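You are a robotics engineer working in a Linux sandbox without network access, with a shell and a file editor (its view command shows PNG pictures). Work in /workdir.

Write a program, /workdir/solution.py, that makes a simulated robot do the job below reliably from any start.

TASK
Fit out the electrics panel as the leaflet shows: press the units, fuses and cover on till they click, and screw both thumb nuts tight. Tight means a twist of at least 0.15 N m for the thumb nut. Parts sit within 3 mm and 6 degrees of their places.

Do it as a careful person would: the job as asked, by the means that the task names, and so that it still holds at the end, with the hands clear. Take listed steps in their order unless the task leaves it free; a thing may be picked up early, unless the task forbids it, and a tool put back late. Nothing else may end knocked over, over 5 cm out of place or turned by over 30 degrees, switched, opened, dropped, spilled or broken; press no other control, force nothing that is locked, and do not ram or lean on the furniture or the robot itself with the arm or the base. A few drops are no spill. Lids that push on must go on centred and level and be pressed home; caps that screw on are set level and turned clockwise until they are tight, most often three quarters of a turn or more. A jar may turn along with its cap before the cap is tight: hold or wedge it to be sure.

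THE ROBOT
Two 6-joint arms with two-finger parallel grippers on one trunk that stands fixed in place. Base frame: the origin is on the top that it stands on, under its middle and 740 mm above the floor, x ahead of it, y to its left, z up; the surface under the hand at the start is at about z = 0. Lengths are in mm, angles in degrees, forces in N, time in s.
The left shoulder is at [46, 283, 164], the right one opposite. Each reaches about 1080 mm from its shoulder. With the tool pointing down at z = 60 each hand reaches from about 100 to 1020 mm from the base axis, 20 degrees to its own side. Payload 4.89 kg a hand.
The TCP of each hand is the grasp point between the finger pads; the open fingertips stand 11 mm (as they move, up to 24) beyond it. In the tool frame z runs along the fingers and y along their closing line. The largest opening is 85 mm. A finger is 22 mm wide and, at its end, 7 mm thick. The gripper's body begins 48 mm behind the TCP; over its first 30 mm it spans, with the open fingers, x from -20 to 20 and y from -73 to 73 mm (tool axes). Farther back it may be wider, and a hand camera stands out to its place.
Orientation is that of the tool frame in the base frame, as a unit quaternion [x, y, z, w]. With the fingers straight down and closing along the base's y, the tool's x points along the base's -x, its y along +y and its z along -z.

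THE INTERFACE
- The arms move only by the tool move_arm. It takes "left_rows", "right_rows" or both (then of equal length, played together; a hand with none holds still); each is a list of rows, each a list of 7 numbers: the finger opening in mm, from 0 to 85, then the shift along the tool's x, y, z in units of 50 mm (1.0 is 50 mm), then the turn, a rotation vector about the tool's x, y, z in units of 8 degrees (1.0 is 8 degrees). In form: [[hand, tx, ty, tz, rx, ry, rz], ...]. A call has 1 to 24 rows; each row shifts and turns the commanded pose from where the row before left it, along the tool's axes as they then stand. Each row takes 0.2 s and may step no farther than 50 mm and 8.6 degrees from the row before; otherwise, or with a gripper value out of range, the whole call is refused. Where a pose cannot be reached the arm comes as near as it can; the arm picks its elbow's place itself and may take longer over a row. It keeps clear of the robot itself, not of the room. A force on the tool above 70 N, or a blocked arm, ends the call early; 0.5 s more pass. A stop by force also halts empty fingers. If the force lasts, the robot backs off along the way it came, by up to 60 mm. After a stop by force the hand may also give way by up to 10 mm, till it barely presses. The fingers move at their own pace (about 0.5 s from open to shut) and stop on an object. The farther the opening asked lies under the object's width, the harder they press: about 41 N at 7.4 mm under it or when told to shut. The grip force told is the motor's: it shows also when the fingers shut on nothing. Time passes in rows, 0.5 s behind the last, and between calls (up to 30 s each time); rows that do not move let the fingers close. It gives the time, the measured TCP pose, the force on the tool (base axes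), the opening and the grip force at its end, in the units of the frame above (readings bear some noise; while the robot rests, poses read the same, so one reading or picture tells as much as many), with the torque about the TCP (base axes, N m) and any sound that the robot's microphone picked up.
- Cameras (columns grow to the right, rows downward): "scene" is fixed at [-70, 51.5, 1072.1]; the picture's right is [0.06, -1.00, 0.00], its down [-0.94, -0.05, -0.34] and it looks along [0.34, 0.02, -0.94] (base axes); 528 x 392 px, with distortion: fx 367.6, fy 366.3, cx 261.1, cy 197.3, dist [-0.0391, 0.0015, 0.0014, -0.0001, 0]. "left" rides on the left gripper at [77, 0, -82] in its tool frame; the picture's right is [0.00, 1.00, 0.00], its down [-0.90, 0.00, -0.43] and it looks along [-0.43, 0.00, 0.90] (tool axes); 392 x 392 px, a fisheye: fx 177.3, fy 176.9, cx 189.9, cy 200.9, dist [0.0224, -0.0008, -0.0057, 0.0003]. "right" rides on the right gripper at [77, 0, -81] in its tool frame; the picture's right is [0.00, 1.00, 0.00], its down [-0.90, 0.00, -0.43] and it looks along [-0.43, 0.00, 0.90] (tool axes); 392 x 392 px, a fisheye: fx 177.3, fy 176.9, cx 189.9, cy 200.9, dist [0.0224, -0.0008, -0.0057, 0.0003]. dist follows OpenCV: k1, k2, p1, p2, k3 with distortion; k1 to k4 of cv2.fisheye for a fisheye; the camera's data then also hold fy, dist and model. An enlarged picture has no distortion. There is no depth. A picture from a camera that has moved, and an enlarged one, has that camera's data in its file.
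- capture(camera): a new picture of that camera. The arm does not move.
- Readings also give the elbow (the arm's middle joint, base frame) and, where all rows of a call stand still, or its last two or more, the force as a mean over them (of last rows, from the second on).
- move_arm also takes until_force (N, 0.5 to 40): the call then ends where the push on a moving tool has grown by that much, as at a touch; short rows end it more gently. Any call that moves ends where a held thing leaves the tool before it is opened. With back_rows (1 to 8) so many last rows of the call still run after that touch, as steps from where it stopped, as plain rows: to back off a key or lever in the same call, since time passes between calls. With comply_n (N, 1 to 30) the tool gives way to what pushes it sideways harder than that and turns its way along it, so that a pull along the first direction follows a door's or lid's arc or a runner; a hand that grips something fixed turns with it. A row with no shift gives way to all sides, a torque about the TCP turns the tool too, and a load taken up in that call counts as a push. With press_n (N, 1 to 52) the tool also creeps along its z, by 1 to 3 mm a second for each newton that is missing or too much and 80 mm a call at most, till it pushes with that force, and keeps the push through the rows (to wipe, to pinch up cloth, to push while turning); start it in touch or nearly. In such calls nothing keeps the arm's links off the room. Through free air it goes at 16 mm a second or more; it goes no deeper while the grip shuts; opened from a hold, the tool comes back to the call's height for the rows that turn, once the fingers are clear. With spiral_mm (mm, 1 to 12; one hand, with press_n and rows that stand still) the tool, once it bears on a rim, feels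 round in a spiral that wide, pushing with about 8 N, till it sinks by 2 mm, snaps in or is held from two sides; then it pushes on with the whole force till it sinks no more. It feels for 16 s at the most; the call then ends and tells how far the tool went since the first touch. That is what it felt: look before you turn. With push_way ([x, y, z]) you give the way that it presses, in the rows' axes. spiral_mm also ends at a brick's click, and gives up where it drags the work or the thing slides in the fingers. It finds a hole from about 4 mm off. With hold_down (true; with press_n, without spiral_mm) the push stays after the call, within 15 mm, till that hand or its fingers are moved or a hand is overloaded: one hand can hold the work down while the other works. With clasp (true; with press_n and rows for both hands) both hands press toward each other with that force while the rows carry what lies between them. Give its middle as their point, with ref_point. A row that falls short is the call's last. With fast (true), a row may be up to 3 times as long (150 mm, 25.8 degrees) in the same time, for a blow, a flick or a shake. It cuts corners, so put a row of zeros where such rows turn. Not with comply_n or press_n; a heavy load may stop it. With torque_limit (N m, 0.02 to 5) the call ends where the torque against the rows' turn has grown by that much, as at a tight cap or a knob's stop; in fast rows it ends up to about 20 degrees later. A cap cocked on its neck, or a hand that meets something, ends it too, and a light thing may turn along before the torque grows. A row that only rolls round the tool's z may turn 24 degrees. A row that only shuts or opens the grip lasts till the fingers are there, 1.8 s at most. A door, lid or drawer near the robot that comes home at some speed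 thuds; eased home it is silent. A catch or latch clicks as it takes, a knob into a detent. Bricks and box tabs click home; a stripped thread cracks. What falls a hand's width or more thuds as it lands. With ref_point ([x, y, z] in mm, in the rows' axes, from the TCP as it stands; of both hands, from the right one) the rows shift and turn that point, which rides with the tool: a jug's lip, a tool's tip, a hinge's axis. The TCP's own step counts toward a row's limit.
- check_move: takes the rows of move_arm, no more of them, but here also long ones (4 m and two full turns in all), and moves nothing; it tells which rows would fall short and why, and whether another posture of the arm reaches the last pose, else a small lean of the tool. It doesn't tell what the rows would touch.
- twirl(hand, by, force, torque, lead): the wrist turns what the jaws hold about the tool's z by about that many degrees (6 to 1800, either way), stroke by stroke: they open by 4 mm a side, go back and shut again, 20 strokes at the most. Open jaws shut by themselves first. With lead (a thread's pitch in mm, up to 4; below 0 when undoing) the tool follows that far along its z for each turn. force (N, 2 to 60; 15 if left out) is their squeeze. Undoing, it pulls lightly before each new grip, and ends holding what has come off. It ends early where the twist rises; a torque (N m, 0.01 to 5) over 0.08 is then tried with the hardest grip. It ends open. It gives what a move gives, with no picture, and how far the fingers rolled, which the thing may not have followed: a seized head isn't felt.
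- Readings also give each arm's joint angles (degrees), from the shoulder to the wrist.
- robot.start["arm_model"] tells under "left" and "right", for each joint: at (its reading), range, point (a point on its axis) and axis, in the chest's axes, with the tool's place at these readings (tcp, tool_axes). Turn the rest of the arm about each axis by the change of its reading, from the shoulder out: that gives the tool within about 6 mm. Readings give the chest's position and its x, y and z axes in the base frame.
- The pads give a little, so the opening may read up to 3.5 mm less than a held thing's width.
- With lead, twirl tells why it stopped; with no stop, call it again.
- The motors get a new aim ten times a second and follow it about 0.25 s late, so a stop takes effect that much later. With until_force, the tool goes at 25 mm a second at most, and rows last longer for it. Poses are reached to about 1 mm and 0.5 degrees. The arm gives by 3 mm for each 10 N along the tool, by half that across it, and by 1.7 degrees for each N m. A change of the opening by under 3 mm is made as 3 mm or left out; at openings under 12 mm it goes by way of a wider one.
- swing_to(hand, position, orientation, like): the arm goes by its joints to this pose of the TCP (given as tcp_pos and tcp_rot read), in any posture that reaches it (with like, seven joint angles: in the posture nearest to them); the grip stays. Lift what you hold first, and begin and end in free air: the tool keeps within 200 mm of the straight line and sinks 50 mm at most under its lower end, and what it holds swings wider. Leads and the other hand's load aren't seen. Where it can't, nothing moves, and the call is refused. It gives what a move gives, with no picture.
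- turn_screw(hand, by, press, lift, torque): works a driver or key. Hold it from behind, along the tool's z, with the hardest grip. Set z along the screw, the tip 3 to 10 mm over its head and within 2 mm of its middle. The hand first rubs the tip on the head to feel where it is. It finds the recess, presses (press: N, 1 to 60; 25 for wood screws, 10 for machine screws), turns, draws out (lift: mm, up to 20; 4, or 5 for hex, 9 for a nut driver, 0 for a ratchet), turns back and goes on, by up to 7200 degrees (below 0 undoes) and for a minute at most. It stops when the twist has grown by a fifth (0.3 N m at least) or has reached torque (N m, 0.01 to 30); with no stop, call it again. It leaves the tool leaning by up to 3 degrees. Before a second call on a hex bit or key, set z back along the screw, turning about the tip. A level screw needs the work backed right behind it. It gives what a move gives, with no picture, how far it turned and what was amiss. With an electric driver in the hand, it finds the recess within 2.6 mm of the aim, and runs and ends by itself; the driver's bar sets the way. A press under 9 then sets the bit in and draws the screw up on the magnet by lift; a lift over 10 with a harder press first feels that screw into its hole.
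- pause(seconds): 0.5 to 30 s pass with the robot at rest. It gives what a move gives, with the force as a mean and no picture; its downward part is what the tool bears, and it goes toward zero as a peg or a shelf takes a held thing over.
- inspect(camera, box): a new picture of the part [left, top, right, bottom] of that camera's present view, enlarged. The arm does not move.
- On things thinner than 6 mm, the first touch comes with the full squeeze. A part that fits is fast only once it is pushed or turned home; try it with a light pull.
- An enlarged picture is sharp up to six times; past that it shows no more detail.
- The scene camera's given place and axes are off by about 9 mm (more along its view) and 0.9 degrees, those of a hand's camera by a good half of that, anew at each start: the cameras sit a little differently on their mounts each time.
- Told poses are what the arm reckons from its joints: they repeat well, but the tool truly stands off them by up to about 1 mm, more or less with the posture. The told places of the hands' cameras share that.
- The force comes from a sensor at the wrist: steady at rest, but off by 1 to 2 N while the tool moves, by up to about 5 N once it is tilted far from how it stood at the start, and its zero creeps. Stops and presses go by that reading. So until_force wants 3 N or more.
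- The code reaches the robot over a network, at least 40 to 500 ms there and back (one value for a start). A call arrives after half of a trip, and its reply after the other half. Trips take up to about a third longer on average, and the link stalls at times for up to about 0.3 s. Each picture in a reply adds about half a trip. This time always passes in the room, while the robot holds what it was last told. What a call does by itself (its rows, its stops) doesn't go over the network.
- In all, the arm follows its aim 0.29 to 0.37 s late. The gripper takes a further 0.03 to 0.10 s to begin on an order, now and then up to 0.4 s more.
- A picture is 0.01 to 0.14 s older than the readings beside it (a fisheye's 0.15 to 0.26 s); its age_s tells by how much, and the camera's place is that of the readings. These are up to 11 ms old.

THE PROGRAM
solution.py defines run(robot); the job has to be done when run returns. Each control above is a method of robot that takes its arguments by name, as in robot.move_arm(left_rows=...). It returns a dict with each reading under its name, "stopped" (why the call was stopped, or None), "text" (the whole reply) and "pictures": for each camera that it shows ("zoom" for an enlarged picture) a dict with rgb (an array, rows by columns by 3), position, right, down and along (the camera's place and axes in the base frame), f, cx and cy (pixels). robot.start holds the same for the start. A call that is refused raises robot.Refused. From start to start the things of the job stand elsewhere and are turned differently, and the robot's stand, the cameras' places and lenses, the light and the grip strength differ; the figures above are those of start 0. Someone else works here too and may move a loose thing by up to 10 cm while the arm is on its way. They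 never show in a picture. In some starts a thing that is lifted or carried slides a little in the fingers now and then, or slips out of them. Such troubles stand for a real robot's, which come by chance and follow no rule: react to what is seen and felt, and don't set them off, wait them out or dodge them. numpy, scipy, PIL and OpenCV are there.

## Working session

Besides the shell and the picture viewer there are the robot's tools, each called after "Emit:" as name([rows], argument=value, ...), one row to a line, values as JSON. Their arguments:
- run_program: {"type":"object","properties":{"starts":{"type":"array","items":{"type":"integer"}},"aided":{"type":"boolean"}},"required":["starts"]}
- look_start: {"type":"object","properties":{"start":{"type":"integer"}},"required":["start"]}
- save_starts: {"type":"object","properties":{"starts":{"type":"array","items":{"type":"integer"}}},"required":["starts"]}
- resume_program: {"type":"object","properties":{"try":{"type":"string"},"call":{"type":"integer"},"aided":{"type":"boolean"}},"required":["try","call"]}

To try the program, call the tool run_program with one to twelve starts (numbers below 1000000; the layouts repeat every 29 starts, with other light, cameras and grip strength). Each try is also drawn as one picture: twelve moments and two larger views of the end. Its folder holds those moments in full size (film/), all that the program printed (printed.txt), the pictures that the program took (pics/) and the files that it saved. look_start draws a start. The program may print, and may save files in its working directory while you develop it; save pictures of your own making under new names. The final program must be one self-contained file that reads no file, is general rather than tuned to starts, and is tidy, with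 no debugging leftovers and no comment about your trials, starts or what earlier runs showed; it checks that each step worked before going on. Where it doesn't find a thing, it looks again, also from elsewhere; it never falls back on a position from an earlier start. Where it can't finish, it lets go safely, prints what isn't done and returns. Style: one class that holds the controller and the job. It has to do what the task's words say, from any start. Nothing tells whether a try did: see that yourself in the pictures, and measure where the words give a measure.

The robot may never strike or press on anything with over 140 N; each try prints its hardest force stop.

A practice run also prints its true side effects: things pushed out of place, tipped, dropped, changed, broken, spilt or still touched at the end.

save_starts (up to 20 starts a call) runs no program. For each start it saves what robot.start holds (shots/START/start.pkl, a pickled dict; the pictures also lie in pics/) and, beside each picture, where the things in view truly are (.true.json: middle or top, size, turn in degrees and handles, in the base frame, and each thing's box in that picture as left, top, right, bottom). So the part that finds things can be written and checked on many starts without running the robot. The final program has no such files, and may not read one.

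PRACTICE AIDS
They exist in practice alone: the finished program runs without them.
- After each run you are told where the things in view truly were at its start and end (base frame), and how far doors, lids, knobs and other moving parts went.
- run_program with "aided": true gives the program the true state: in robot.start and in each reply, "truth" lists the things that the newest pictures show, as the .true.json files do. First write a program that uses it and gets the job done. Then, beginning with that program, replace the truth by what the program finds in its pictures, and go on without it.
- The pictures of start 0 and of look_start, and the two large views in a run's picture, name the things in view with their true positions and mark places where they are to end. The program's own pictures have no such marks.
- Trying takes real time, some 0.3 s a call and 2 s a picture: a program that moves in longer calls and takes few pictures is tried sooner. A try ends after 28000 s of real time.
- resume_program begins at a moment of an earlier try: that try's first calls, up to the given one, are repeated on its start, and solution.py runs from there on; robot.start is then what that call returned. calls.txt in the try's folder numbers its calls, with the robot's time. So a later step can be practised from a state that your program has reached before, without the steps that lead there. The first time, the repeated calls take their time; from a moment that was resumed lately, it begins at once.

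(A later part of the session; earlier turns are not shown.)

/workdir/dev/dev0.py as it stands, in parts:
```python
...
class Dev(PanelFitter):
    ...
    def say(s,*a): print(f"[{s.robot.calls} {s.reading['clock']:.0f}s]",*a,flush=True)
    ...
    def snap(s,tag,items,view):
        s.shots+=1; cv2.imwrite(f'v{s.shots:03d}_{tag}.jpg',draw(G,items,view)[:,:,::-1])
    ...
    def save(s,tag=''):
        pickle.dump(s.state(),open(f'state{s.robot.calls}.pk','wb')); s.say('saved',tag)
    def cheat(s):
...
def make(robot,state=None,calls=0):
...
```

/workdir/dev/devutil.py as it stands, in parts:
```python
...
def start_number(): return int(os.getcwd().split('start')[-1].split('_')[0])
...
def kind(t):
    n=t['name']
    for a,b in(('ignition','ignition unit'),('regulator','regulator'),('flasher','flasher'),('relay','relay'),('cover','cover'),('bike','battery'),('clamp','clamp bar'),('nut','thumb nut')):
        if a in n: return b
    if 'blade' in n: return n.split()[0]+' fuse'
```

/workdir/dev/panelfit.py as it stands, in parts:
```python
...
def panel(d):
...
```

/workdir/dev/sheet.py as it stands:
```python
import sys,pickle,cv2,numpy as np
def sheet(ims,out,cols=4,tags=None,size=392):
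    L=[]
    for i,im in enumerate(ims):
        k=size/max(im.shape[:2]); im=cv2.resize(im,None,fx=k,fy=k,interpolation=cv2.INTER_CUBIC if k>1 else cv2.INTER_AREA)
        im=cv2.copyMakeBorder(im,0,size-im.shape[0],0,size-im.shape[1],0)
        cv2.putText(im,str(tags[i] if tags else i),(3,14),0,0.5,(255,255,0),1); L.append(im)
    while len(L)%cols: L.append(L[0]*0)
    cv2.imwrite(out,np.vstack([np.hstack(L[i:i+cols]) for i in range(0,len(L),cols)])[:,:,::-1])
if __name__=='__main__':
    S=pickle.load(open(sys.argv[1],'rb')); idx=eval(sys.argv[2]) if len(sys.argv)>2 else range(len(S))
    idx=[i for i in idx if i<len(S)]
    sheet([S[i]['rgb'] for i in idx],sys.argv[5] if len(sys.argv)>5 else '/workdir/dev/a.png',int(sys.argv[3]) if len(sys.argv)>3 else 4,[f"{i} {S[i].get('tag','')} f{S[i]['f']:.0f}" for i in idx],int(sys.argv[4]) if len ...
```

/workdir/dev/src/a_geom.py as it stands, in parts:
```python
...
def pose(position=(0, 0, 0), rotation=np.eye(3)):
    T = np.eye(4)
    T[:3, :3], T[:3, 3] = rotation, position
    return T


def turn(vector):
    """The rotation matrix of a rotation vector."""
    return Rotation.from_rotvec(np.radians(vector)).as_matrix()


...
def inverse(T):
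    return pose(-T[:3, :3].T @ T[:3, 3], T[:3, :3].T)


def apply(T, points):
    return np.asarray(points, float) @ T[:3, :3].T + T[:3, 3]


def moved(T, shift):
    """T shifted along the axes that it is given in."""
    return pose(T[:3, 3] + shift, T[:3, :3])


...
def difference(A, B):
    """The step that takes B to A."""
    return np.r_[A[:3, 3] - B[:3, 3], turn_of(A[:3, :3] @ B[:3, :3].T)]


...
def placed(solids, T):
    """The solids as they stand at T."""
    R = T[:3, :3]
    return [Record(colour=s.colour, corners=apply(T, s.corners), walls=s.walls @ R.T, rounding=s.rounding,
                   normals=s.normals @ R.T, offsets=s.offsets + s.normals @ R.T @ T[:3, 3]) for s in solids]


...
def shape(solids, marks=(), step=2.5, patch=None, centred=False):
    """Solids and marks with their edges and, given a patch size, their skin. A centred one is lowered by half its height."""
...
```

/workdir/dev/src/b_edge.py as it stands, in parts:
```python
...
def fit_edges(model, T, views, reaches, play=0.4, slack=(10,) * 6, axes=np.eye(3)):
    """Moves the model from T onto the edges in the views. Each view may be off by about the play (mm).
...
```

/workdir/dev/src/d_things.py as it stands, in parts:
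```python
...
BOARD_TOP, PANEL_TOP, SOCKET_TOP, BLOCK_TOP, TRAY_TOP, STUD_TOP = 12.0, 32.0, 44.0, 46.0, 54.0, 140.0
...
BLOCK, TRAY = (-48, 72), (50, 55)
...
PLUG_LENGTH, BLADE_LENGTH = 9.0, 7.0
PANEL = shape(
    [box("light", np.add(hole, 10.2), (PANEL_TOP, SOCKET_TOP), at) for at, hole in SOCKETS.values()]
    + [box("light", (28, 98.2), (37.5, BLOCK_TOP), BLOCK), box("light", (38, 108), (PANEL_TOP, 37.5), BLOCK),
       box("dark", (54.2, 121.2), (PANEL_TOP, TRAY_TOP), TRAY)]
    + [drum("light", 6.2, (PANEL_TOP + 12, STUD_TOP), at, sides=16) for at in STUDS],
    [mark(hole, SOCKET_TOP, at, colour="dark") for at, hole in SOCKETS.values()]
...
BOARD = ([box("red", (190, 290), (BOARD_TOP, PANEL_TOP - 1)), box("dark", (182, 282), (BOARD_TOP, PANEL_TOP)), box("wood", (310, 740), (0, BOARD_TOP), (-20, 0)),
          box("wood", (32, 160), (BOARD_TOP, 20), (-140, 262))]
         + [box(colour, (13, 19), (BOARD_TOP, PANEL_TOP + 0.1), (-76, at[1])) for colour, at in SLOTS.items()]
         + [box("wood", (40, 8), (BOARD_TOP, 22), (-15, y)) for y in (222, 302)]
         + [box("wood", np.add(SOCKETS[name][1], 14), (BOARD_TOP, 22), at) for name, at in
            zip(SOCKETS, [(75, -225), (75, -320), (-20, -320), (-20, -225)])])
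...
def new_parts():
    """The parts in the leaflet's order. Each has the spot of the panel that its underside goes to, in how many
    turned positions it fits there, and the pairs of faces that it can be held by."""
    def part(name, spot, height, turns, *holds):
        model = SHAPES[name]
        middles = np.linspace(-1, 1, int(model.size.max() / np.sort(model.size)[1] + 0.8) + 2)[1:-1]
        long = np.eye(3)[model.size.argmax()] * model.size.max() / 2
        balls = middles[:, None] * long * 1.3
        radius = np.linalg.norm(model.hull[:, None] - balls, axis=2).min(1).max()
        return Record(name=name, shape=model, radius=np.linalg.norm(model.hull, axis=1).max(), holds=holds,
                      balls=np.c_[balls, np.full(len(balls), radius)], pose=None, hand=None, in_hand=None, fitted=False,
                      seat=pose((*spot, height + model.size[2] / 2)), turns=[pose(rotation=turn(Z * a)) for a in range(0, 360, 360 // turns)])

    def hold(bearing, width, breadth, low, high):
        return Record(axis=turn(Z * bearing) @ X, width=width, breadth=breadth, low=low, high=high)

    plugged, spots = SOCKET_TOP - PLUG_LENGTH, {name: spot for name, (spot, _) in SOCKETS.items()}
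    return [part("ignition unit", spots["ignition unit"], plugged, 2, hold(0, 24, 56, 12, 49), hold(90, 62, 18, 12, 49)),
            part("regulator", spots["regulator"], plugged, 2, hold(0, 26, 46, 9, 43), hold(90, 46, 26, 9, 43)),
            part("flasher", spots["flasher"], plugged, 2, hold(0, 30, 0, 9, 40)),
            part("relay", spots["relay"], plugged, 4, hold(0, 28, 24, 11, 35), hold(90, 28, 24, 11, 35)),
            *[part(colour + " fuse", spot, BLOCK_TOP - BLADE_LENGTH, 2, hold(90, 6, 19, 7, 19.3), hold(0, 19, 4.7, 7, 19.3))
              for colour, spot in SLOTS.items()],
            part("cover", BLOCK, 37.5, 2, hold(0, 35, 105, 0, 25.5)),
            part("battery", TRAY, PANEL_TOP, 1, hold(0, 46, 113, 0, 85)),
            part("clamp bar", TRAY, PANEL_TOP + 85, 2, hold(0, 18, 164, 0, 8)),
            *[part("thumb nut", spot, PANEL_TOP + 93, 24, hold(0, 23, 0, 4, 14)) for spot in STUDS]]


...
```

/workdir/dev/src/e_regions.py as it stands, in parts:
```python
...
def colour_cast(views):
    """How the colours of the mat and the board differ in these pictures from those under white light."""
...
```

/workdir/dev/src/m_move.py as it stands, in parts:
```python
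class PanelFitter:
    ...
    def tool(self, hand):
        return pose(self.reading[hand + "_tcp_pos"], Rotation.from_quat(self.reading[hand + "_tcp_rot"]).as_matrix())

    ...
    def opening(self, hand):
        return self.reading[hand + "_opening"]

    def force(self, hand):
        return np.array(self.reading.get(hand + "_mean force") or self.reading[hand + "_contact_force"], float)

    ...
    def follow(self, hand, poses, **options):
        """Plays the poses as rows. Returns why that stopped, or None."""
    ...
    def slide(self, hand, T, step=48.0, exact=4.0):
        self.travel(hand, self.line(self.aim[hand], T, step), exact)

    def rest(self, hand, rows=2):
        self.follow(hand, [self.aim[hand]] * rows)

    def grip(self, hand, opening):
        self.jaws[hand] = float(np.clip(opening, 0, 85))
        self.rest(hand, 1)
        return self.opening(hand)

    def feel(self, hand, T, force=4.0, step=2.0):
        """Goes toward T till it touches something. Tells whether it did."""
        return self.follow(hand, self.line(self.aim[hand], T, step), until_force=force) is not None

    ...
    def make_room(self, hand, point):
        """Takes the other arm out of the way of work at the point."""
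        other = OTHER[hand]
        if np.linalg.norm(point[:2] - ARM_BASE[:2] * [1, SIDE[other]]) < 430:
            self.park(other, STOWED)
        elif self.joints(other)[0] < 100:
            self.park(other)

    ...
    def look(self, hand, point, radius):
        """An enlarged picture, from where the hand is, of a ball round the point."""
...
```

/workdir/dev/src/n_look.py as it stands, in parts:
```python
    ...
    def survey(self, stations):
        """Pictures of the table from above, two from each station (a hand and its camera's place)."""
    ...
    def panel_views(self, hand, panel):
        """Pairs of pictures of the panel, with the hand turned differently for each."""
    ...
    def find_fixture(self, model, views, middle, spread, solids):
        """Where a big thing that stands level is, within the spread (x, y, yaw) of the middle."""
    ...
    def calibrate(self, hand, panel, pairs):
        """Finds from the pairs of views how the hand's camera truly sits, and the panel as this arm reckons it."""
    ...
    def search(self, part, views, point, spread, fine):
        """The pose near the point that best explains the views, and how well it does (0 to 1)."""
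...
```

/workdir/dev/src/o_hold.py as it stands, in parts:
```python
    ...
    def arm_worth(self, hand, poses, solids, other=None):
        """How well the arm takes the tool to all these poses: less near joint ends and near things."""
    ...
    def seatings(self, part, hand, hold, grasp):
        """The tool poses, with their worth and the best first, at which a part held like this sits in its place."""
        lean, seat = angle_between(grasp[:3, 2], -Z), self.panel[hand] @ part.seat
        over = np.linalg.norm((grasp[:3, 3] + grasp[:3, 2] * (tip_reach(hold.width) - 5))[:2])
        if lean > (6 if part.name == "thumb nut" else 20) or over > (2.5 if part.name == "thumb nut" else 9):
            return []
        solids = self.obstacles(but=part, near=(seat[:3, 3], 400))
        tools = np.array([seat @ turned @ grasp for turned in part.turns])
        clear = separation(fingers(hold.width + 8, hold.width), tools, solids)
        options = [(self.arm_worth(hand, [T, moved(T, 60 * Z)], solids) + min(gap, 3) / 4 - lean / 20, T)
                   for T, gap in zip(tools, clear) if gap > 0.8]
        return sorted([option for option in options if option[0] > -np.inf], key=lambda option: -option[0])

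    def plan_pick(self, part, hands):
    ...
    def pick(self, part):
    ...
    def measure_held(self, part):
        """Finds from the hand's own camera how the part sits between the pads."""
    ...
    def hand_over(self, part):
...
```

```bash
cd /workdir/dev; cat devutil.py dev0.py two.sh t_spot.py t_fix2.py; ls ../start0/pics ../shots | head -60
```

```text
import sys,pickle,glob,os,time,json
os.environ.setdefault('OMP_NUM_THREADS','1')
sys.path.insert(0,'/workdir/dev')
def source(names=()):
    return ''.join(open(f).read() for f in sorted(glob.glob('/workdir/dev/src/*.py')) if not names or f.split('/')[-1][0] in names)
def load(*names):
    import linecache
    s=source(names); g={'__name__':'sol'}; fn='<sol%s>'%''.join(names)
    linecache.cache[fn]=(len(s),None,s.splitlines(True),fn)
    exec(compile(s,fn,'exec'),g); g.pop('__name__')
    return g
def start_number(): return int(os.getcwd().split('start')[-1].split('_')[0])
def truth_of(n):
    T={}
    for c in ['scene','left','right']:
        for t in json.load(open(f'/workdir/shots/{n%29}/pics/000_{c}.true.json'))['things']:
            if 'centre' in t: T[(t['name'],tuple(t['centre']))]=t
    return list(T.values())
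class Spy:
    """wraps the robot and keeps the newest truth"""
    def __init__(s,robot): s.r=robot; s.start=robot.start; s.Refused=robot.Refused; s.truth=None; s.calls=0
    def __getattr__(s,k):
        f=getattr(s.r,k)
        def g(**a):
            r=f(**a); s.calls+=1
            if r.get('truth'): s.truth=r['truth']
            return r
        return g
def offline(g,n):
    import numpy as np
    D=pickle.load(open(f'/workdir/data/{n}.pkl','rb')); j=g['PanelFitter'].__new__(g['PanelFitter'])
    j.random=np.random.default_rng(0); j.told_mount=D['told']; j.mount=dict(D['told']); j.panel={}; j.parts=g['new_parts'](); j.fixtures={'room':g['ROOM']+g['STAND']}
    j.cast={h:g['colour_cast']([v for v in D['survey'] if v.hand==h]) for h in g['HANDS']}
    D['all']=D['survey']+[v for h in D['cal'] for p in D['cal'][h] for v in p]+[v for t,V in D['close'] for v in V]
    f=f'/workdir/data/cal{n}.pk'
    if os.path.exists(f) and g.get('CAL',True):
        j.mount,j.panel=pickle.load(open(f,'rb'))
        for v in D['all']: v.camera=v.tool@j.mount[v.hand]
    return D,j
def starts(): return sorted(int(os.path.basename(f)[:-4]) for f in glob.glob('/workdir/data/*.pkl'))
def draw(g,items,v,k=2):
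    import cv2,numpy as np
    im=cv2.resize(v.rgb,None,fx=k,fy=k,interpolation=cv2.INTER_CUBIC)
    for model,T in items:
        for p in g['visible_edges'](model,T,v).uv: cv2.circle(im,tuple(np.round(((p+.5)*k-.5)*16).astype(int)),10*k,(255,0,255),-1,cv2.LINE_AA,4)
    return im

def kind(t):
    n=t['name']
    for a,b in(('ignition','ignition unit'),('regulator','regulator'),('flasher','flasher'),('relay','relay'),('cover','cover'),('bike','battery'),('clamp','clamp bar'),('nut','thumb nut')):
        if a in n: return b
    if 'blade' in n: return n.split()[0]+' fuse'
import sys,re,traceback
sys.path.insert(0,'/workdir/dev')
from devutil import *
G=load(); globals().update(G)
np.set_printoptions(suppress=True,precision=1,linewidth=200)
class Dev(PanelFitter):
    quiet=False; shots=0
    def say(s,*a): print(f"[{s.robot.calls} {s.reading['clock']:.0f}s]",*a,flush=True)
    def true(s,part,T):
        L=s.robot.truth; L=L['things'] if isinstance(L,dict) else L or []
        L=[t for t in L if kind(t)==part.name]
        if not L: return ''
        t=min(L,key=lambda t:np.linalg.norm(T[:3,3]-t['centre']))
        return f"err {T[:3,3]-t['centre']} tilt {angle_between(T[:3,2],Z):.1f}/{t['tilt']}"
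    def snap(s,tag,items,view):
        s.shots+=1; cv2.imwrite(f'v{s.shots:03d}_{tag}.jpg',draw(G,items,view)[:,:,::-1])
    def note(s,tag,part,view,T,borne):
        was=view.tool@part.in_hand if part.hand==view.hand else part.pose; d=difference(T,was); R=view.tool[:3,:3]
        s.say(tag,part.name,view.hand,f'b{borne:.2f}',d[:3]@R,d[3:]@R,s.true(part,T),f'v{s.shots+1}'); s.snap(tag,[(part.shape,T)],view)
    def state(s):
        return dict(mount=s.mount,told_mount=s.told_mount,lens=s.lens,cast=s.cast,panel=s.panel,fixtures=s.fixtures,aim=s.aim,jaws=s.jaws,
            parts=[{k:v for k,v in vars(p).items() if k not in('shape','holds')} for p in s.parts])
    def save(s,tag=''):
        pickle.dump(s.state(),open(f'state{s.robot.calls}.pk','wb')); s.say('saved',tag)
    def cheat(s):
        D=truth_of(start_number()); T={t['name']:t for t in D}
        views=s.survey(FIRST_SURVEY); s.cast={h:colour_cast([v for v in views if v.hand==h]) for h in HANDS}
        P=pose((*T['electrics panel']['centre'][:2],0)); L=T['electrics leaflet']; B=T['orange washing basket']
        s.fixtures.update(unseen=[],panel=placed(PANEL.solids+BOARD,P),leaf=placed(LEAFLET.solids,pose((L['centre'][0]-97,L['centre'][1],0),turn(Z*(L['yaw']+90)))),basket=placed(BASKET.solids,pose((*B['centre'][:2],0),turn(Z*(B['yaw']+90)))))
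        left=list(D)
        for p in s.parts:
            t=[t for t in left if kind(t)==p.name]
            if t: left.remove(t[0]); p.pose=s.search(p,views,np.array(t[0]['centre']),3,False)[0]
        for h in('right','left'): s.calibrate(h,P,s.panel_views(h,P)); s.say(h,difference(s.panel[h],P).round(2).tolist())
def make(robot,state=None,calls=0):
    r=Spy(robot); r.calls=calls
    if state is None: return Dev(r)
    S=pickle.load(open(state,'rb')); j=Dev.__new__(Dev); j.robot=r; j.reading=robot.start; j.random=np.random.default_rng(0); j.parts=new_parts(); j.held={h:None for h in HANDS}
    for p,d in zip(j.parts,S.pop('parts')):
        vars(p).update({k:v for k,v in d.items() if k in('pose','hand','in_hand','fitted','hold')})
        if p.hand: j.held[p.hand]=p
    vars(j).update(S); return j
rm -f a.png b.png
python $1 a.png 0 1 2 3 4 5 6 > o1.txt 2>&1 & python $1 b.png 7 9 10 12 14 16 21 > o2.txt 2>&1; wait; cat o1.txt o2.txt | sed 's/np.float64//g'
python -c "
import cv2,numpy as np
L=[x for x in map(cv2.imread,('a.png','b.png')) if x is not None]
L and cv2.imwrite('a.png',np.vstack(L))" 2>/dev/null
from devutil import *
from sheet import sheet
G=load(); globals().update(G); np.set_printoptions(suppress=True,precision=1,linewidth=200); ims=[]; Q={}
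for n in map(int,sys.argv[2:]):
    D,j=offline(G,n); T={t['name']:t for t in D['truth']}; V=[v for v in D['survey'] if v.f>150]; t0=time.time()
    P,q=j.find_fixture(PLATE,V,np.array([340,-20,0.]),(110,220,20),STAND); o=f"{n} plate {P[:2,3]-T['electrics panel']['centre'][:2]} {turn_of(P)[2]:.1f} q{q:.2f}"
    P=j.panel['right']; S=placed(PANEL.solids+BOARD,P)
    L,q=j.find_fixture(LEAFLET_FOOT,V,apply(P,(170,10,0)),(40,80,5),S); t=T['electrics leaflet']
    o+=f" | leaf {L[:2,3]-t['centre'][:2]} {turn_of(L)[2]-90-t['yaw']:.1f} q{q:.2f}"
    B,q=j.find_fixture(BASKET,V,apply(P,(0,530,0)),(120,60,6),S); t=T.get('orange washing basket')
    if t: o+=f" | bask {B[:2,3]-t['centre'][:2]} {turn_of(B)[2]-90-t['yaw']:.1f} q{q:.2f}"
    j.fixtures.update(panel=S,leaf=placed(LEAFLET.solids,L),basket=placed(BASKET.solids,B)); t1=time.time()
    j.spot_parts(V); print(o,f'{t1-t0:.0f}s {time.time()-t1:.0f}s')
    for p in j.parts:
        ts=[t for t in D['truth'] if kind(t)==p.name]; dist=lambda T:min(np.linalg.norm(T[:3,3]-t['centre']) for t in ts)
        R=[(round(q,2),round(dist(T))) for T,q in p.results if T is not None]
        Q.setdefault(p.name,[[],[]]); [Q[p.name][int(d>p.radius*.6)].append(q) for q,d in R]
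        if p.pose is None or dist(p.pose)>6: print('  ',p.name,R,[t['centre'] for t in ts])
print({k:(min(a),np.median(a).round(2),max(b,default=0)) for k,(a,b) in Q.items()})
from devutil import *
from sheet import sheet
G=load(); globals().update(G); np.set_printoptions(suppress=True,precision=1,linewidth=200); ims=[]
for n in map(int,sys.argv[2:]):
    D,j=offline(G,n); T={t['name']:t for t in D['truth']}; V=D['survey']
    P,q=j.find_fixture(PLATE,V,np.array([340,-20,0.]),(110,220,20),STAND); o=f"{n} plate {P[:2,3]-T['electrics panel']['centre'][:2]} {turn_of(P)[2]:.1f} q{q:.2f}"
    P=j.panel['right']; S=placed(PANEL.solids+BOARD,P)
    L,q=j.find_fixture(LEAFLET,V,apply(P,(170,10,0)),(50,90,8),S); t=T['electrics leaflet']; L2,b=fit_edges(LEAFLET,L,V,(10,7,5,3,2),1,(10,10,.01,.01,.01,3))
    o+=f" | leaf {L[:2,3]-t['centre'][:2]} {turn_of(L)[2]-90-t['yaw']:.1f} q{q:.2f} {L2[:2,3]-t['centre'][:2]} {turn_of(L2)[2]-90-t['yaw']:.1f} b{b:.2f}"
    B,q=j.find_fixture(BASKET,V,apply(P,(0,540,0)),(120,70,8),S); t=T.get('orange washing basket'); B2,b=fit_edges(BASKET,B,V,(10,7,5,3,2),1,(10,10,.01,.01,.01,3))
    if t: o+=f" | bask {np.array(t['centre'][:2])-P[:2,3]} {B[:2,3]-t['centre'][:2]} {turn_of(B)[2]-90-t['yaw']:.1f} q{q:.2f} {B2[:2,3]-t['centre'][:2]} {turn_of(B2)[2]-90-t['yaw']:.1f} b{b:.2f}"
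    print(o)
    if n in(1,4,12,16): ims+=[draw(G,[(LEAFLET,L2)],V[7]),draw(G,[(BASKET,B2)],V[0])]
sheet(ims,sys.argv[1],4,size=390)
../shots:
0
1
10
11
12
13
14
15
16
17
18
19
2
20
21
22
23
24
25
26
27
28
3
4
5
6
7
8
9

../start0/pics:
000_left.json
000_left.png
000_right.json
000_right.png
000_scene.json
000_scene.png
```

View /workdir/start0/pics/000_scene.png

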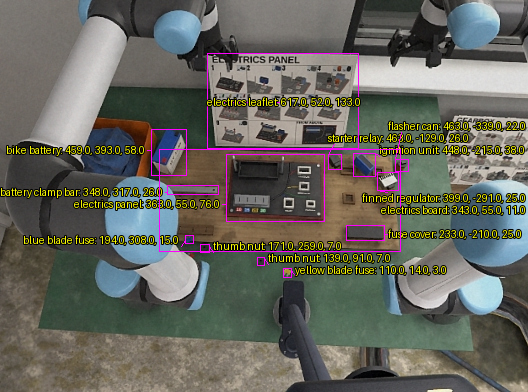

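```bash
cd /workdir; cat shots/1/pics/000_scene.true.json | head -c 3500; ls runs
```

```text
{"time_s": 0.0, "things": [{"name": "bike battery", "centre": [476.0, 347.0, 58.0], "size": [113.0, 46.0, 91.0], "yaw": -16.0, "tilt": 0, "foot_top_z": [12.0, 103.0], "box": [158, 96, 208, 151]}, {"name": "battery clamp bar", "centre": [348.0, 317.0, 26.0], "size": [164.0, 18.0, 8.0], "yaw": -90.0, "tilt": 0, "foot_top_z": [22.0, 30.0], "box": [141, 159, 202, 192]}, {"name": "thumb nut", "centre": [174.0, 57.0, 7.0], "size": [23.0, 23.0, 14.0], "yaw": 81.0, "tilt": 0, "foot_top_z": [0.0, 14.0], "box": [229, 280, 239, 290]}, {"name": "thumb nut", "centre": [234.0, 170.0, 19.0], "size": [23.0, 23.0, 14.0], "yaw": -23.0, "tilt": 0, "foot_top_z": [12.0, 26.0], "box": [198, 236, 208, 246]}, {"name": "red blade fuse", "centre": [276.0, 411.0, 15.0], "size": [6.0, 19.0, 19.0], "yaw": 130.0, "tilt": 87, "foot_top_z": [11.0, 19.0], "box": [122, 182, 131, 191]}, {"name": "blue blade fuse", "centre": [174.0, 229.0, 3.0], "size": [6.0, 19.0, 19.0], "yaw": -9.0, "tilt": 87, "foot_top_z": [-1.0, 7.0], "box": [165, 250, 176, 260]}, {"name": "yellow blade fuse", "centre": [226.0, 130.0, 15.0], "size": [6.0, 19.0, 19.0], "yaw": -115.0, "tilt": 87, "foot_top_z": [11.0, 19.0], "box": [211, 246, 221, 256]}, {"name": "green blade fuse", "centre": [136.0, 317.0, 3.0], "size": [6.0, 19.0, 19.0], "yaw": 159.0, "tilt": 87, "foot_top_z": [-1.0, 7.0], "box": [127, 247, 137, 257]}, {"name": "fuse cover", "centre": [203.0, -144.0, 25.0], "size": [105.0, 35.0, 26.0], "yaw": -9.0, "tilt": 0, "foot_top_z": [12.0, 38.0], "box": [301, 287, 340, 336]}, {"name": "ignition unit", "centre": [398.0, -176.0, 38.0], "size": [62.0, 24.0, 51.0], "yaw": -81.0, "tilt": 0, "foot_top_z": [12.0, 63.0], "box": [351, 228, 382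, 248]}, {"name": "finned regulator", "centre": [494.0, -256.0, 25.0], "size": [46.0, 26.0, 43.0], "yaw": 171.0, "tilt": 90, "foot_top_z": [12.0, 38.0], "box": [396, 205, 420, 230]}, {"name": "starter relay", "centre": [332.0, -212.0, 26.0], "size": [28.0, 28.0, 37.0], "yaw": 151.0, "tilt": 90, "foot_top_z": [12.0, 40.0], "box": [361, 262, 380, 281]}, {"name": "flasher can", "centre": [328.0, -307.0, 27.0], "size": [30.0, 30.0, 43.0], "yaw": 39.0, "tilt": 90, "foot_top_z": [12.0, 42.0], "box": [399, 280, 415, 300]}, {"name": "electrics leaflet", "centre": [627.0, 58.0, 133.0], "size": [420.0, 193.0, 265.0], "yaw": -91.0, "tilt": 0, "foot_top_z": [0.0, 265.0], "box": [223, 15, 430, 192]}, {"name": "electrics panel", "centre": [363.0, 55.0, 76.0], "size": [290.0, 190.0, 128.0], "yaw": -90.0, "tilt": 0, "foot_top_z": [12.0, 140.0], "box": [199, 156, 340, 275]}, {"name": "electrics board", "centre": [343.0, 55.0, 11.0], "size": [740.0, 310.0, 22.0], "yaw": -90.0, "tilt": 0, "foot_top_z": [0.0, 22.0], "box": [104, 114, 431, 351]}]}002_start1
004_start0
005_start0
006_start0
007_start0
008_start0
009_start0
010_start0
011_start0
012_start0
012_start14
013_start1
013_start10
013_start12
013_start16
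013_start2
013_start21
013_start3
013_start4
013_start5
013_start6
013_start7
013_start9
014_start0
```

```bash
cd /workdir/dev; python - <<'E'
import re
s=open('devutil.py').read()
s=s.replace("s.truth=None; s.calls=0","s.truth=None; s.calls=0; s.ever={}")
s=s.replace("if r.get('truth'): s.truth=r['truth']","if r.get('truth'):\n                s.truth=r['truth']; L=s.truth['things'] if isinstance(s.truth,dict) else s.truth\n                for t in L:\n                    if 'centre' in t: s.ever[(t['name'],)+(tuple(round(c/40) for c in t['centre']) if 'nut' in t['name'] else ())]=t")
open('devutil.py','w').write(s)
s=open('dev0.py').read()
a=s.index("    def cheat(s):"); b=s.index("def make(")
s=s[:a]+'''    def cheat(s):
        views=s.survey(FIRST_SURVEY); s.cast={h:colour_cast([v for v in views if v.hand==h]) for h in HANDS}
        D=list(s.robot.ever.values()); T={t['name']:t for t in D}
        P=pose((*T['electrics panel']['centre'][:2],0)); L=T['electrics leaflet']; S=placed(PANEL.solids+BOARD,P)
        B,q=s.find_fixture(BASKET,views,apply(P,(0,530,0)),(120,60,6),S)
        s.fixtures.update(unseen=[],panel=S,leaf=placed(LEAFLET.solids,pose((L['centre'][0]-97,L['centre'][1],0),turn(Z*(L['yaw']+90)))),basket=placed(BASKET.solids,B))
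        cal={}
        for h in('right','left'):
            cal[h]=s.panel_views(h,P); s.calibrate(h,P,cal[h]); s.say(h,difference(s.panel[h],P).round(2).tolist())
        for v in views+[v for h in cal for p in cal[h] for v in p]: v.camera=v.tool@s.mount[v.hand]; 
        left=list(D)
        for p in s.parts:
            t=[t for t in left if kind(t)==p.name]
            if t: left.remove(t[0]); p.pose=s.search(p,views,np.array(t[0]['centre']),3,False)[0]
            if p.pose is None: s.say('NOT SEEN',p.name,t)
        for v in views+[v for h in cal for p in cal[h] for v in p]: v.tones={}
        pickle.dump(dict(survey=views,cal=cal,truth=D,told=s.told_mount,mount=s.mount,panel=s.panel,scene=s.robot.start['pictures']['scene']),open(f'/workdir/data2/{start_number()}.pkl','wb'))
'''+s[b:]
open('dev0.py','w').write(s)
E
mkdir -p /workdir/data2
cat > /workdir/solution.py <<'E'
import sys; sys.path.insert(0,'/workdir/dev')
from dev0 import *
def run(robot):
    j=make(robot); j.cheat(); j.save('cal')
    p=j.parts[1]
    j.pick(p); j.save('picked'); j.hand_over(p); j.save('handed')
E
df -h /workdir | tail -1; du -sh /workdir/runs /workdir/data
```

```text
/dev/vda        252G  2.4G   79G   3% /
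411M	/workdir/runs
441M	/workdir/data
```

Emit:
run_program(starts=[1], aided=true)

```text
start 1: the program ran to its end; ended at 136 s after 89 calls; force stops 0; side effects: el regulator is still touched; picture: runs/015_start1/film.png
truly, at the start (base frame, mm): bike battery middle [476.0, 347.0, 58.0], turned -16.0 degrees; battery clamp bar middle [348.0, 317.0, 26.0], turned -90.0 degrees; thumb nut middle [174.0, 57.0, 7.0], turned 81.0 degrees; thumb nut middle [234.0, 170.0, 19.0], turned -23.0 degrees; red blade fuse middle [276.0, 411.0, 15.0], turned 130.0 degrees; blue blade fuse middle [174.0, 229.0, 3.0], turned -9.0 degrees; yellow blade fuse middle [226.0, 130.0, 15.0], turned -115.0 degrees; green blade fuse middle [136.0, 317.0, 3.0], turned 159.0 degrees; fuse cover middle [203.0, -144.0, 25.0], turned -9.0 degrees; ignition unit middle [398.0, -176.0, 38.0], turned -81.0 degrees; finned regulator middle [494.0, -256.0, 25.0], turned 171.0 degrees; starter relay middle [332.0, -212.0, 26.0], turned 151.0 degrees; flasher can middle [328.0, -307.0, 27.0], turned 39.0 degrees; electrics leaflet middle [627.0, 58.0, 133.0], turned -91.0 degrees; electrics panel middle [363.0, 55.0, 76.0], turned -90.0 degrees; electrics board middle [343.0, 55.0, 11.0], turned -90.0 degrees
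truly, at the end (base frame, mm): bike battery middle [476.0, 347.0, 58.0], turned -16.0 degrees; battery clamp bar middle [348.0, 317.0, 26.0], turned -90.0 degrees; thumb nut middle [174.0, 57.0, 7.0], turned 81.0 degrees; thumb nut middle [234.0, 170.0, 19.0], turned -23.0 degrees; red blade fuse middle [276.0, 411.0, 15.0], turned 130.0 degrees; blue blade fuse middle [174.0, 229.0, 3.0], turned -9.0 degrees; yellow blade fuse middle [226.0, 130.0, 15.0], turned -115.0 degrees; green blade fuse middle [136.0, 317.0, 3.0], turned 159.0 degrees; fuse cover middle [203.0, -144.0, 25.0], turned -9.0 degrees; ignition unit middle [398.0, -176.0, 38.0], turned -81.0 degrees; finned regulator middle [355.0, -13.0, 174.0], turned 179.0 degrees; starter relay middle [332.0, -212.0, 26.0], turned 151.0 degrees; flasher can middle [327.0, -305.0, 27.0], turned 123.0 degrees; electrics panel middle [363.0, 55.0, 76.0], turned -90.0 degrees; electrics board middle [343.0, 55.0, 11.0], turned -90.0 degrees; electrics leaflet middle [627.0, 58.0, 133.0], turned -91.0 degrees
[40 44s] right [-0.05, -1.27, 0.0, 0.0, 0.0, -0.04]
[54 67s] left [0.13, -0.67, 0.0, 0.0, 0.0, 0.02]
[54 67s] saved cal
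[75 115s] held regulator right b0.69 [-1.3 -1.  -0.4] [ 0.2 -0.2  0.1] err [ 0.4 -0.9 -0.5] tilt 89.7/90 v1
[75 115s] saved picked
[79 123s] held regulator right b0.67 [ 0.1  0.  -0. ] [ 0.1 -0.6  0.1] err [ 0.5 -0.2 -1.1] tilt 46.5/47 v2
[81 126s] taker regulator left b0.75 [ 0.8 -1.1  1. ] [ 0.1 -0.  -0.1] err [ 0.1 -0.2 -0.5] tilt 46.6/47 v3
[89 135s] held regulator left b0.76 [-0.4 -0.5  0.1] [ 0.2 -0.3 -0.1] err [ 0.4 -0.4 -0.5] tilt 46.7/47 v4
[89 135s] saved handed
```

View /workdir/runs/015_start1/film.png

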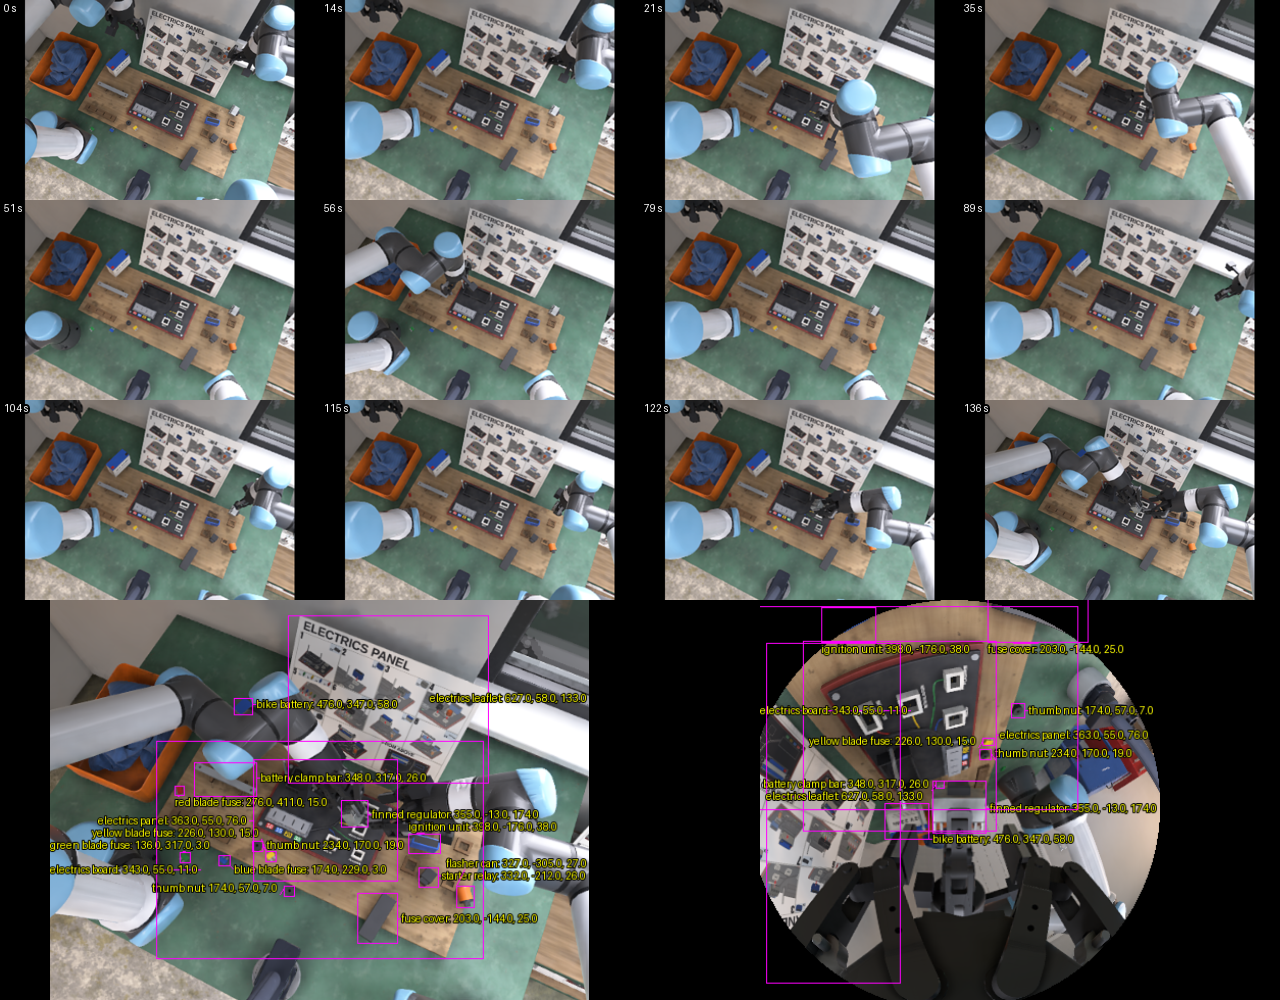

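```bash
cd /workdir/runs/015_start1; ls . film pics | head -80; cat calls.txt | tail -38; cd /workdir/dev; cat sheet.py; python - <<'E'
import cv2,glob
from sheet import sheet
sheet([cv2.imread(f)[:,:,::-1] for f in sorted(glob.glob('/workdir/runs/015_start1/v*.jpg'))],'a.png',4,size=390)
E
```

```text
.:
calls.txt
film
film.png
pics
printed.txt
solution.py
state54.pk
state75.pk
state89.pk
v001_held.jpg
v002_held.jpg
v003_taker.jpg
v004_held.jpg

film:
00_0s.png
01_14s.png
02_21s.png
03_35s.png
04_51s.png
05_56s.png
06_79s.png
07_89s.png
08_104s.png
09_115s.png
10_122s.png
11_136s.png

pics:
000_left.json
000_left.png
000_right.json
000_right.png
000_scene.json
000_scene.png
003_zoom.json
003_zoom.png
004_zoom.json
004_zoom.png
007_zoom.json
007_zoom.png
008_zoom.json
008_zoom.png
010_zoom.json
010_zoom.png
011_zoom.json
011_zoom.png
015_zoom.json
015_zoom.png
016_zoom.json
016_zoom.png
018_zoom.json
018_zoom.png
019_zoom.json
019_zoom.png
021_zoom.json
021_zoom.png
022_zoom.json
022_zoom.png
025_zoom.json
025_zoom.png
026_zoom.json
026_zoom.png
031_zoom.json
031_zoom.png
032_zoom.json
032_zoom.png
035_zoom.json
035_zoom.png
036_zoom.json
036_zoom.png
038_zoom.json
038_zoom.png
039_zoom.json
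039_zoom.png
042_zoom.json
042_zoom.png
043_zoom.json
043_zoom.png
52 66.6 s move_arm
53 66.7 s inspect
54 66.8 s inspect
55 78.6 s move_arm
56 81.3 s move_arm
57 81.3 s inspect
58 83.4 s move_arm
59 83.5 s inspect
60 89.2 s move_arm
61 90.9 s move_arm
62 91.0 s inspect
63 98.4 s move_arm
64 103.9 s move_arm
65 106.5 s move_arm
66 106.6 s check_move
67 106.7 s inspect
68 107.9 s move_arm
69 109.4 s move_arm
70 110.6 s move_arm
71 111.7 s move_arm
72 113.0 s move_arm
73 114.3 s move_arm
74 115.4 s move_arm
75 115.5 s inspect
76 120.7 s move_arm
77 121.8 s move_arm
78 122.9 s move_arm
79 122.9 s inspect
80 126.5 s move_arm
81 126.5 s inspect
82 127.7 s move_arm
83 129.6 s move_arm
84 130.9 s move_arm
85 131.9 s move_arm
86 133.0 s move_arm
87 134.3 s move_arm
88 135.4 s move_arm
89 135.4 s inspect
import sys,pickle,cv2,numpy as np
def sheet(ims,out,cols=4,tags=None,size=392):
    L=[]
    for i,im in enumerate(ims):
        k=size/max(im.shape[:2]); im=cv2.resize(im,None,fx=k,fy=k,interpolation=cv2.INTER_CUBIC if k>1 else cv2.INTER_AREA)
        im=cv2.copyMakeBorder(im,0,size-im.shape[0],0,size-im.shape[1],0)
        cv2.putText(im,str(tags[i] if tags else i),(3,14),0,0.5,(255,255,0),1); L.append(im)
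    while len(L)%cols: L.append(L[0]*0)
    cv2.imwrite(out,np.vstack([np.hstack(L[i:i+cols]) for i in range(0,len(L),cols)])[:,:,::-1])
if __name__=='__main__':
    S=pickle.load(open(sys.argv[1],'rb')); idx=eval(sys.argv[2]) if len(sys.argv)>2 else range(len(S))
    idx=[i for i in idx if i<len(S)]
    sheet([S[i]['rgb'] for i in idx],sys.argv[5] if len(sys.argv)>5 else '/workdir/dev/a.png',int(sys.argv[3]) if len(sys.argv)>3 else 4,[f"{i} {S[i].get('tag','')} f{S[i]['f']:.0f}" for i in idx],int(sys.argv[4]) if len(sys.argv)>4 else 392)
```

View /workdir/dev/a.png

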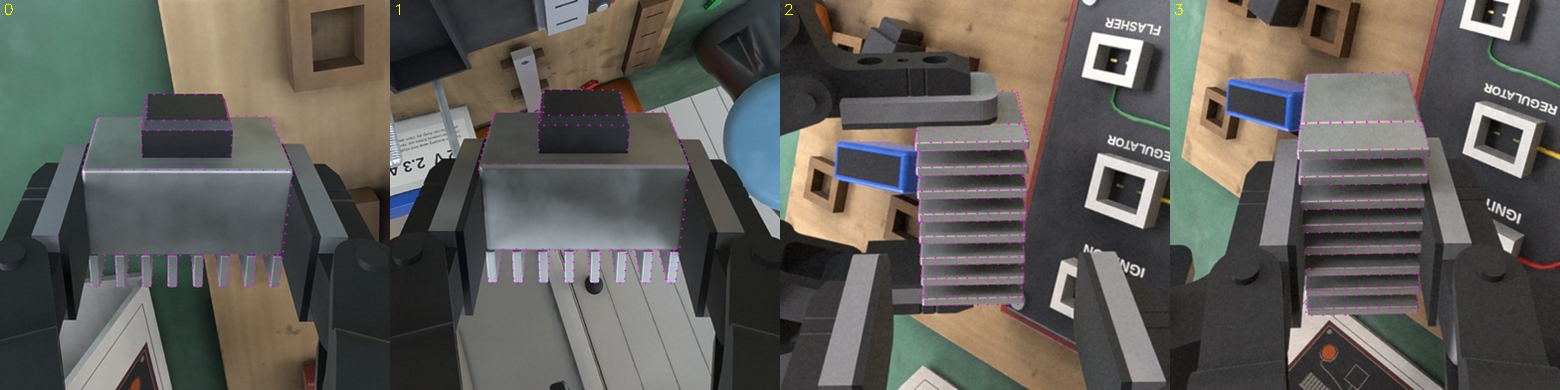

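```bash
cd /workdir/dev; python - <<'E'
s=open('src/o_hold.py').read()
s=s.replace('''        """The tool poses, with their worth and the best first, at which a part held like this sits in its place."""''','''        """The part's poses on the panel at which the hand can seat it when held like this, the best first."""''')
s=s.replace('''        options = [(self.arm_worth(hand, [T, moved(T, 60 * Z)], solids) + min(gap, 3) / 4 - lean / 20, T)
                   for T, gap in zip(tools, clear) if gap > 0.8]
        return sorted([option for option in options if option[0] > -np.inf], key=lambda option: -option[0])
''','''        options = [(self.arm_worth(hand, [T, moved(T, 60 * Z)], solids) + min(gap, 3) / 4, part.seat @ turned)
                   for T, gap, turned in zip(tools, clear, part.turns) if gap > 0.8]
        return [seat for worth, seat in sorted(options, key=lambda option: -option[0]) if worth > -np.inf]
''')
open('src/o_hold.py','w').write(s)
s=open('src/d_things.py').read()
s=s.replace('''Each has the spot of the panel that its underside goes to, in how many
    turned positions it fits there, and the pairs of faces that it can be held by."""
    def part(name, spot, height, turns, *holds):''','''Each has the spot of the panel that its underside goes to, the heights at
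    which it enters and sits, in how many turned positions it fits, and the pairs of faces that it can be held by."""
    def part(name, spot, mouth, height, turns, *holds):''')
s=s.replace("seat=pose((*spot, height + model.size[2] / 2)), turns=","seat=pose((*spot, height + model.size[2] / 2)), depth=mouth - height,\n                      turns=")
s=s.replace('''plugged, spots = SOCKET_TOP - PLUG_LENGTH, {''','''plugged, spots = (SOCKET_TOP, SOCKET_TOP - PLUG_LENGTH), {''').replace("], plugged, ","], *plugged, ")
s=s.replace("spot, BLOCK_TOP - BLADE_LENGTH","spot, BLOCK_TOP, BLOCK_TOP - BLADE_LENGTH").replace('BLOCK, 37.5, 2','BLOCK, BLOCK_TOP, 37.5, 2').replace('"battery", TRAY, PANEL_TOP','"battery", TRAY, TRAY_TOP, PANEL_TOP').replace('"clamp bar", TRAY, PANEL_TOP','"clamp bar", TRAY, STUD_TOP, PANEL_TOP').replace('spot, PANEL_TOP + 93','spot, STUD_TOP, PANEL_TOP + 93')
open('src/d_things.py','w').write(s)
E
cat > src/p_fit.py <<'E'

    # ------------------------------------------------------------------------
    # Fitting parts
    # ------------------------------------------------------------------------

    def bring(self, part):
        """Brings the held part just over its place. Returns the tool's pose at which it will sit."""
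        hand = part.hand
        seat = self.seatings(part, hand, part.hold, inverse(part.in_hand))[0]
        panel = self.panel[hand]
        self.make_room(hand, (panel @ seat)[:3, 3])
        T = panel @ seat @ inverse(part.in_hand)
        over = part.depth + 6
        self.go(hand, moved(T, Z * (over + (110 if part.name == "battery" else 30))))
        self.slide(hand, moved(T, Z * over), step=15, exact=1.9)
        self.measure_held(part)
        panel = self.measure_panel(part, seat)
        return panel @ seat @ inverse(part.in_hand)

    def measure_panel(self, part, seat):
        """Finds the panel afresh from the picture of the place under the held part."""
        hand, panel = part.hand, self.panel[part.hand]
        view = self.look(hand, apply(panel, seat[:3, 3] + Z * (part.depth - part.shape.size[2] / 2)), 60)
        view.screens += placed(part.shape.solids, view.tool @ part.in_hand) + BOARD[:0]
        view.screens += [s for other in self.parts if other.fitted for s in placed(other.shape.solids, other.pose)]
        T, borne = fit_edges(PANEL, panel, [view], (2.5, 2, 1.5, 1, 0.8, 0.6), 0.05, (1, 1, 0.7, 0.2, 0.2, 0.3))
        self.note_panel(view, seat, T, borne)
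        return T if borne > 0.35 else panel
E
python - <<'E'
s=open('dev0.py').read()
s=s.replace("    def state(s):","""    def note_panel(s,view,seat,T,borne):
        d=difference(T@seat,s.panel[view.hand]@seat); s.say('panel',f'b{borne:.2f}',d[:3],d[3:],f'v{s.shots+1}'); s.snap('panel',[(PANEL,T)],view)
    def tell(s,hand,T,tag=''):
        r=s.reading; s.say(tag,'off',difference(s.tool(hand),T),'F',s.force(hand),'M',np.array(r[hand+'_ft_torque'])*1000,'op',s.opening(hand),r['stopped'],[l for l in r['text'].split('\\n') if not re.match(r'(left|right|chest)[_ ]|clock',l)])
    def state(s):""")
open('dev0.py','w').write(s)
E
cat > /workdir/solution.py <<'E'
import sys; sys.path.insert(0,'/workdir/dev')
from dev0 import *
def run(robot):
    j=make(robot,'/workdir/runs/015_start1/state89.pk',89)
    p=j.parts[1]; h=p.hand
    T=j.bring(p)
    j.slide(h,moved(T,Z*(p.depth+3)),exact=1.9); j.tell(h,T,'over')
    j.feel(h,moved(T,Z*-1),4,1); j.tell(h,T,'felt')
    j.rest(h,3); j.tell(h,T,'rest')
    j.follow(h,[j.aim[h]]*2,press_n=35,spiral_mm=3); j.tell(h,T,'spiral'); print(j.reading['text']); print(j.reading.keys())
    j.rest(h,3); j.tell(h,T,'rest')
    j.measure_held(p)
    j.slide(h,moved(j.tool(h),Z*0),exact=1.9); j.tell(h,T,'unl')
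    j.grip(h,p.hold.width+10); j.slide(h,moved(j.aim[h],Z*50))
    j.look(h,T[:3,3],50)
E
```

```text
(no output)
```

Emit:
resume_program(try="015_start1", call=89, aided=true)

```text
start 1: the program ran to its end; ended at 165 s after 17 calls; force stops 0; side effects: none; picture: runs/016_start1/film.png
truly, at the start (base frame, mm): bike battery middle [476.0, 347.0, 58.0], turned -16.0 degrees; battery clamp bar middle [348.0, 317.0, 26.0], turned -90.0 degrees; thumb nut middle [174.0, 57.0, 7.0], turned 81.0 degrees; thumb nut middle [234.0, 170.0, 19.0], turned -23.0 degrees; red blade fuse middle [276.0, 411.0, 15.0], turned 130.0 degrees; blue blade fuse middle [174.0, 229.0, 3.0], turned -9.0 degrees; yellow blade fuse middle [226.0, 130.0, 15.0], turned -115.0 degrees; green blade fuse middle [136.0, 317.0, 3.0], turned 159.0 degrees; fuse cover middle [203.0, -144.0, 25.0], turned -9.0 degrees; ignition unit middle [398.0, -176.0, 38.0], turned -81.0 degrees; finned regulator middle [494.0, -256.0, 25.0], turned 171.0 degrees; starter relay middle [332.0, -212.0, 26.0], turned 151.0 degrees; flasher can middle [328.0, -307.0, 27.0], turned 39.0 degrees; electrics leaflet middle [627.0, 58.0, 133.0], turned -91.0 degrees; electrics panel middle [363.0, 55.0, 76.0], turned -90.0 degrees; electrics board middle [343.0, 55.0, 11.0], turned -90.0 degrees
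truly, at the end (base frame, mm): bike battery middle [476.0, 347.0, 58.0], turned -16.0 degrees; battery clamp bar middle [348.0, 317.0, 26.0], turned -90.0 degrees; thumb nut middle [174.0, 57.0, 7.0], turned 81.0 degrees; thumb nut middle [234.0, 170.0, 19.0], turned -23.0 degrees; red blade fuse middle [276.0, 411.0, 15.0], turned 130.0 degrees; blue blade fuse middle [174.0, 229.0, 3.0], turned -9.0 degrees; yellow blade fuse middle [226.0, 130.0, 15.0], turned -115.0 degrees; green blade fuse middle [136.0, 317.0, 3.0], turned 159.0 degrees; fuse cover middle [203.0, -144.0, 25.0], turned -9.0 degrees; ignition unit middle [398.0, -176.0, 38.0], turned -81.0 degrees; finned regulator middle [367.0, -30.0, 57.0], turned -89.0 degrees; starter relay middle [332.0, -212.0, 26.0], turned 152.0 degrees; flasher can middle [327.0, -305.0, 27.0], turned 123.0 degrees; electrics panel middle [363.0, 55.0, 76.0], turned -90.0 degrees; electrics board middle [343.0, 55.0, 11.0], turned -90.0 degrees; electrics leaflet middle [627.0, 58.0, 133.0], turned -91.0 degrees
2.5] M [  50. -150.   20.] op 26.0 None []
[98 153s] rest off [-0.6  1.   0.1  0.2 -0.   0. ] F [1.6 1.5 2.5] M [  60. -110.   10.] op 26.0 None []
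[99 159s] spiral off [-0.2  1.1 -1.7 -0.3 -0.2  0.8] F [-1.3  0.6  9.4] M [ 130. -130.  -40.] op 26.0 stopped in row 2 (left hand): it sank and bears again, or is held from two sides; the commanded pose is now the measured one ['the left tool went since the first touch: [0.3, 0.3, -1.9]', 'heard: snap', 'stopped in row 2 (left hand): it sank and bears again, or is held from two sides; the commanded pose is now the measured one']
clock: 158.8
left_tcp_pos: [367.2, -30.6, 77.0]
left_tcp_rot: [0.711, -0.703, 0.004, 0.007]
left_contact_force: [0.6, -2.4, -0.1]
left_mean force: [-1.3, 0.59, 9.36]
left_ft_torque: [0.13, -0.13, -0.04]
left_opening: 26.0
left_grasp_force: 26.8
left_joint angles: [41.1, 17.2, 0.0, 112.8, 130.3, 89.1, 131.7]
left_elbow: [150.1, 332.0, 569.9]
right_tcp_pos: [457.1, -508.3, 333.7]
right_tcp_rot: [0.273, 0.962, 0.0, 0.0]
right_contact_force: [0.5, 0.4, 0.3]
right_mean force: [0.26, 0.53, 0.19]
right_ft_torque: [-0.06, 0.07, -0.01]
right_opening: 60.5
right_grasp_force: 0.0
right_joint angles: [-31.8, -14.7, 0.0, 104.6, 89.9, 90.0, -0.1]
right_elbow: [-28.0, -357.0, 575.1]
left joints allow a turn about the tool's z of: [300.0, -40.0]
the left tool went since the first touch: [0.3, 0.3, -1.9]
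chest position: [-0.0, 0.1, 164.0]
chest axes: [[1.0, 0.0, 0.0], [0.0, 1.0, 0.0], [0.0, 0.0, 1.0]]
heard: snap
stopped in row 2 (left hand): it sank and bears again, or is held from two sides; the commanded pose is now the measured one
dict_keys(['stopped', 'text', 'clock', 'left_tcp_pos', 'left_tcp_rot', 'left_contact_force', 'left_mean force', 'left_ft_torque', 'left_opening', 'left_grasp_force', 'left_joint angles', 'left_elbow', 'right_tcp_pos', 'right_tcp_rot', 'right_contact_force', 'right_mean force', 'right_ft_torque', 'right_opening', 'right_grasp_force', 'right_joint angles', 'right_elbow', "left joints allow a turn about the tool's z of", 'the left tool went since the first touch', 'chest position', 'chest axes', 'heard', 'stopped in row 2 (left hand)', 'truth', 'pictures'])
[100 160s] rest off [-0.2  1.1 -1.7 -0.3 -0.2  0.8] F [ 0.2 -1.1 -0.2] M [ 230. -160.  -10.] op 26.0 None []
[102 161s] held regulator left b0.86 [-0.1 -0.  -0.9] [-0.1 -0.7  0.1] err [ 0.6 -0.3 -1. ] tilt 0.6/0 v3
[103 162s] unl off [-0.2  1.2 -1.7 -0.3 -0.2  0.8] F [ 0.9 -0.4 -2.6] M [ 140. -100.    0.] op 26.0 None []
```

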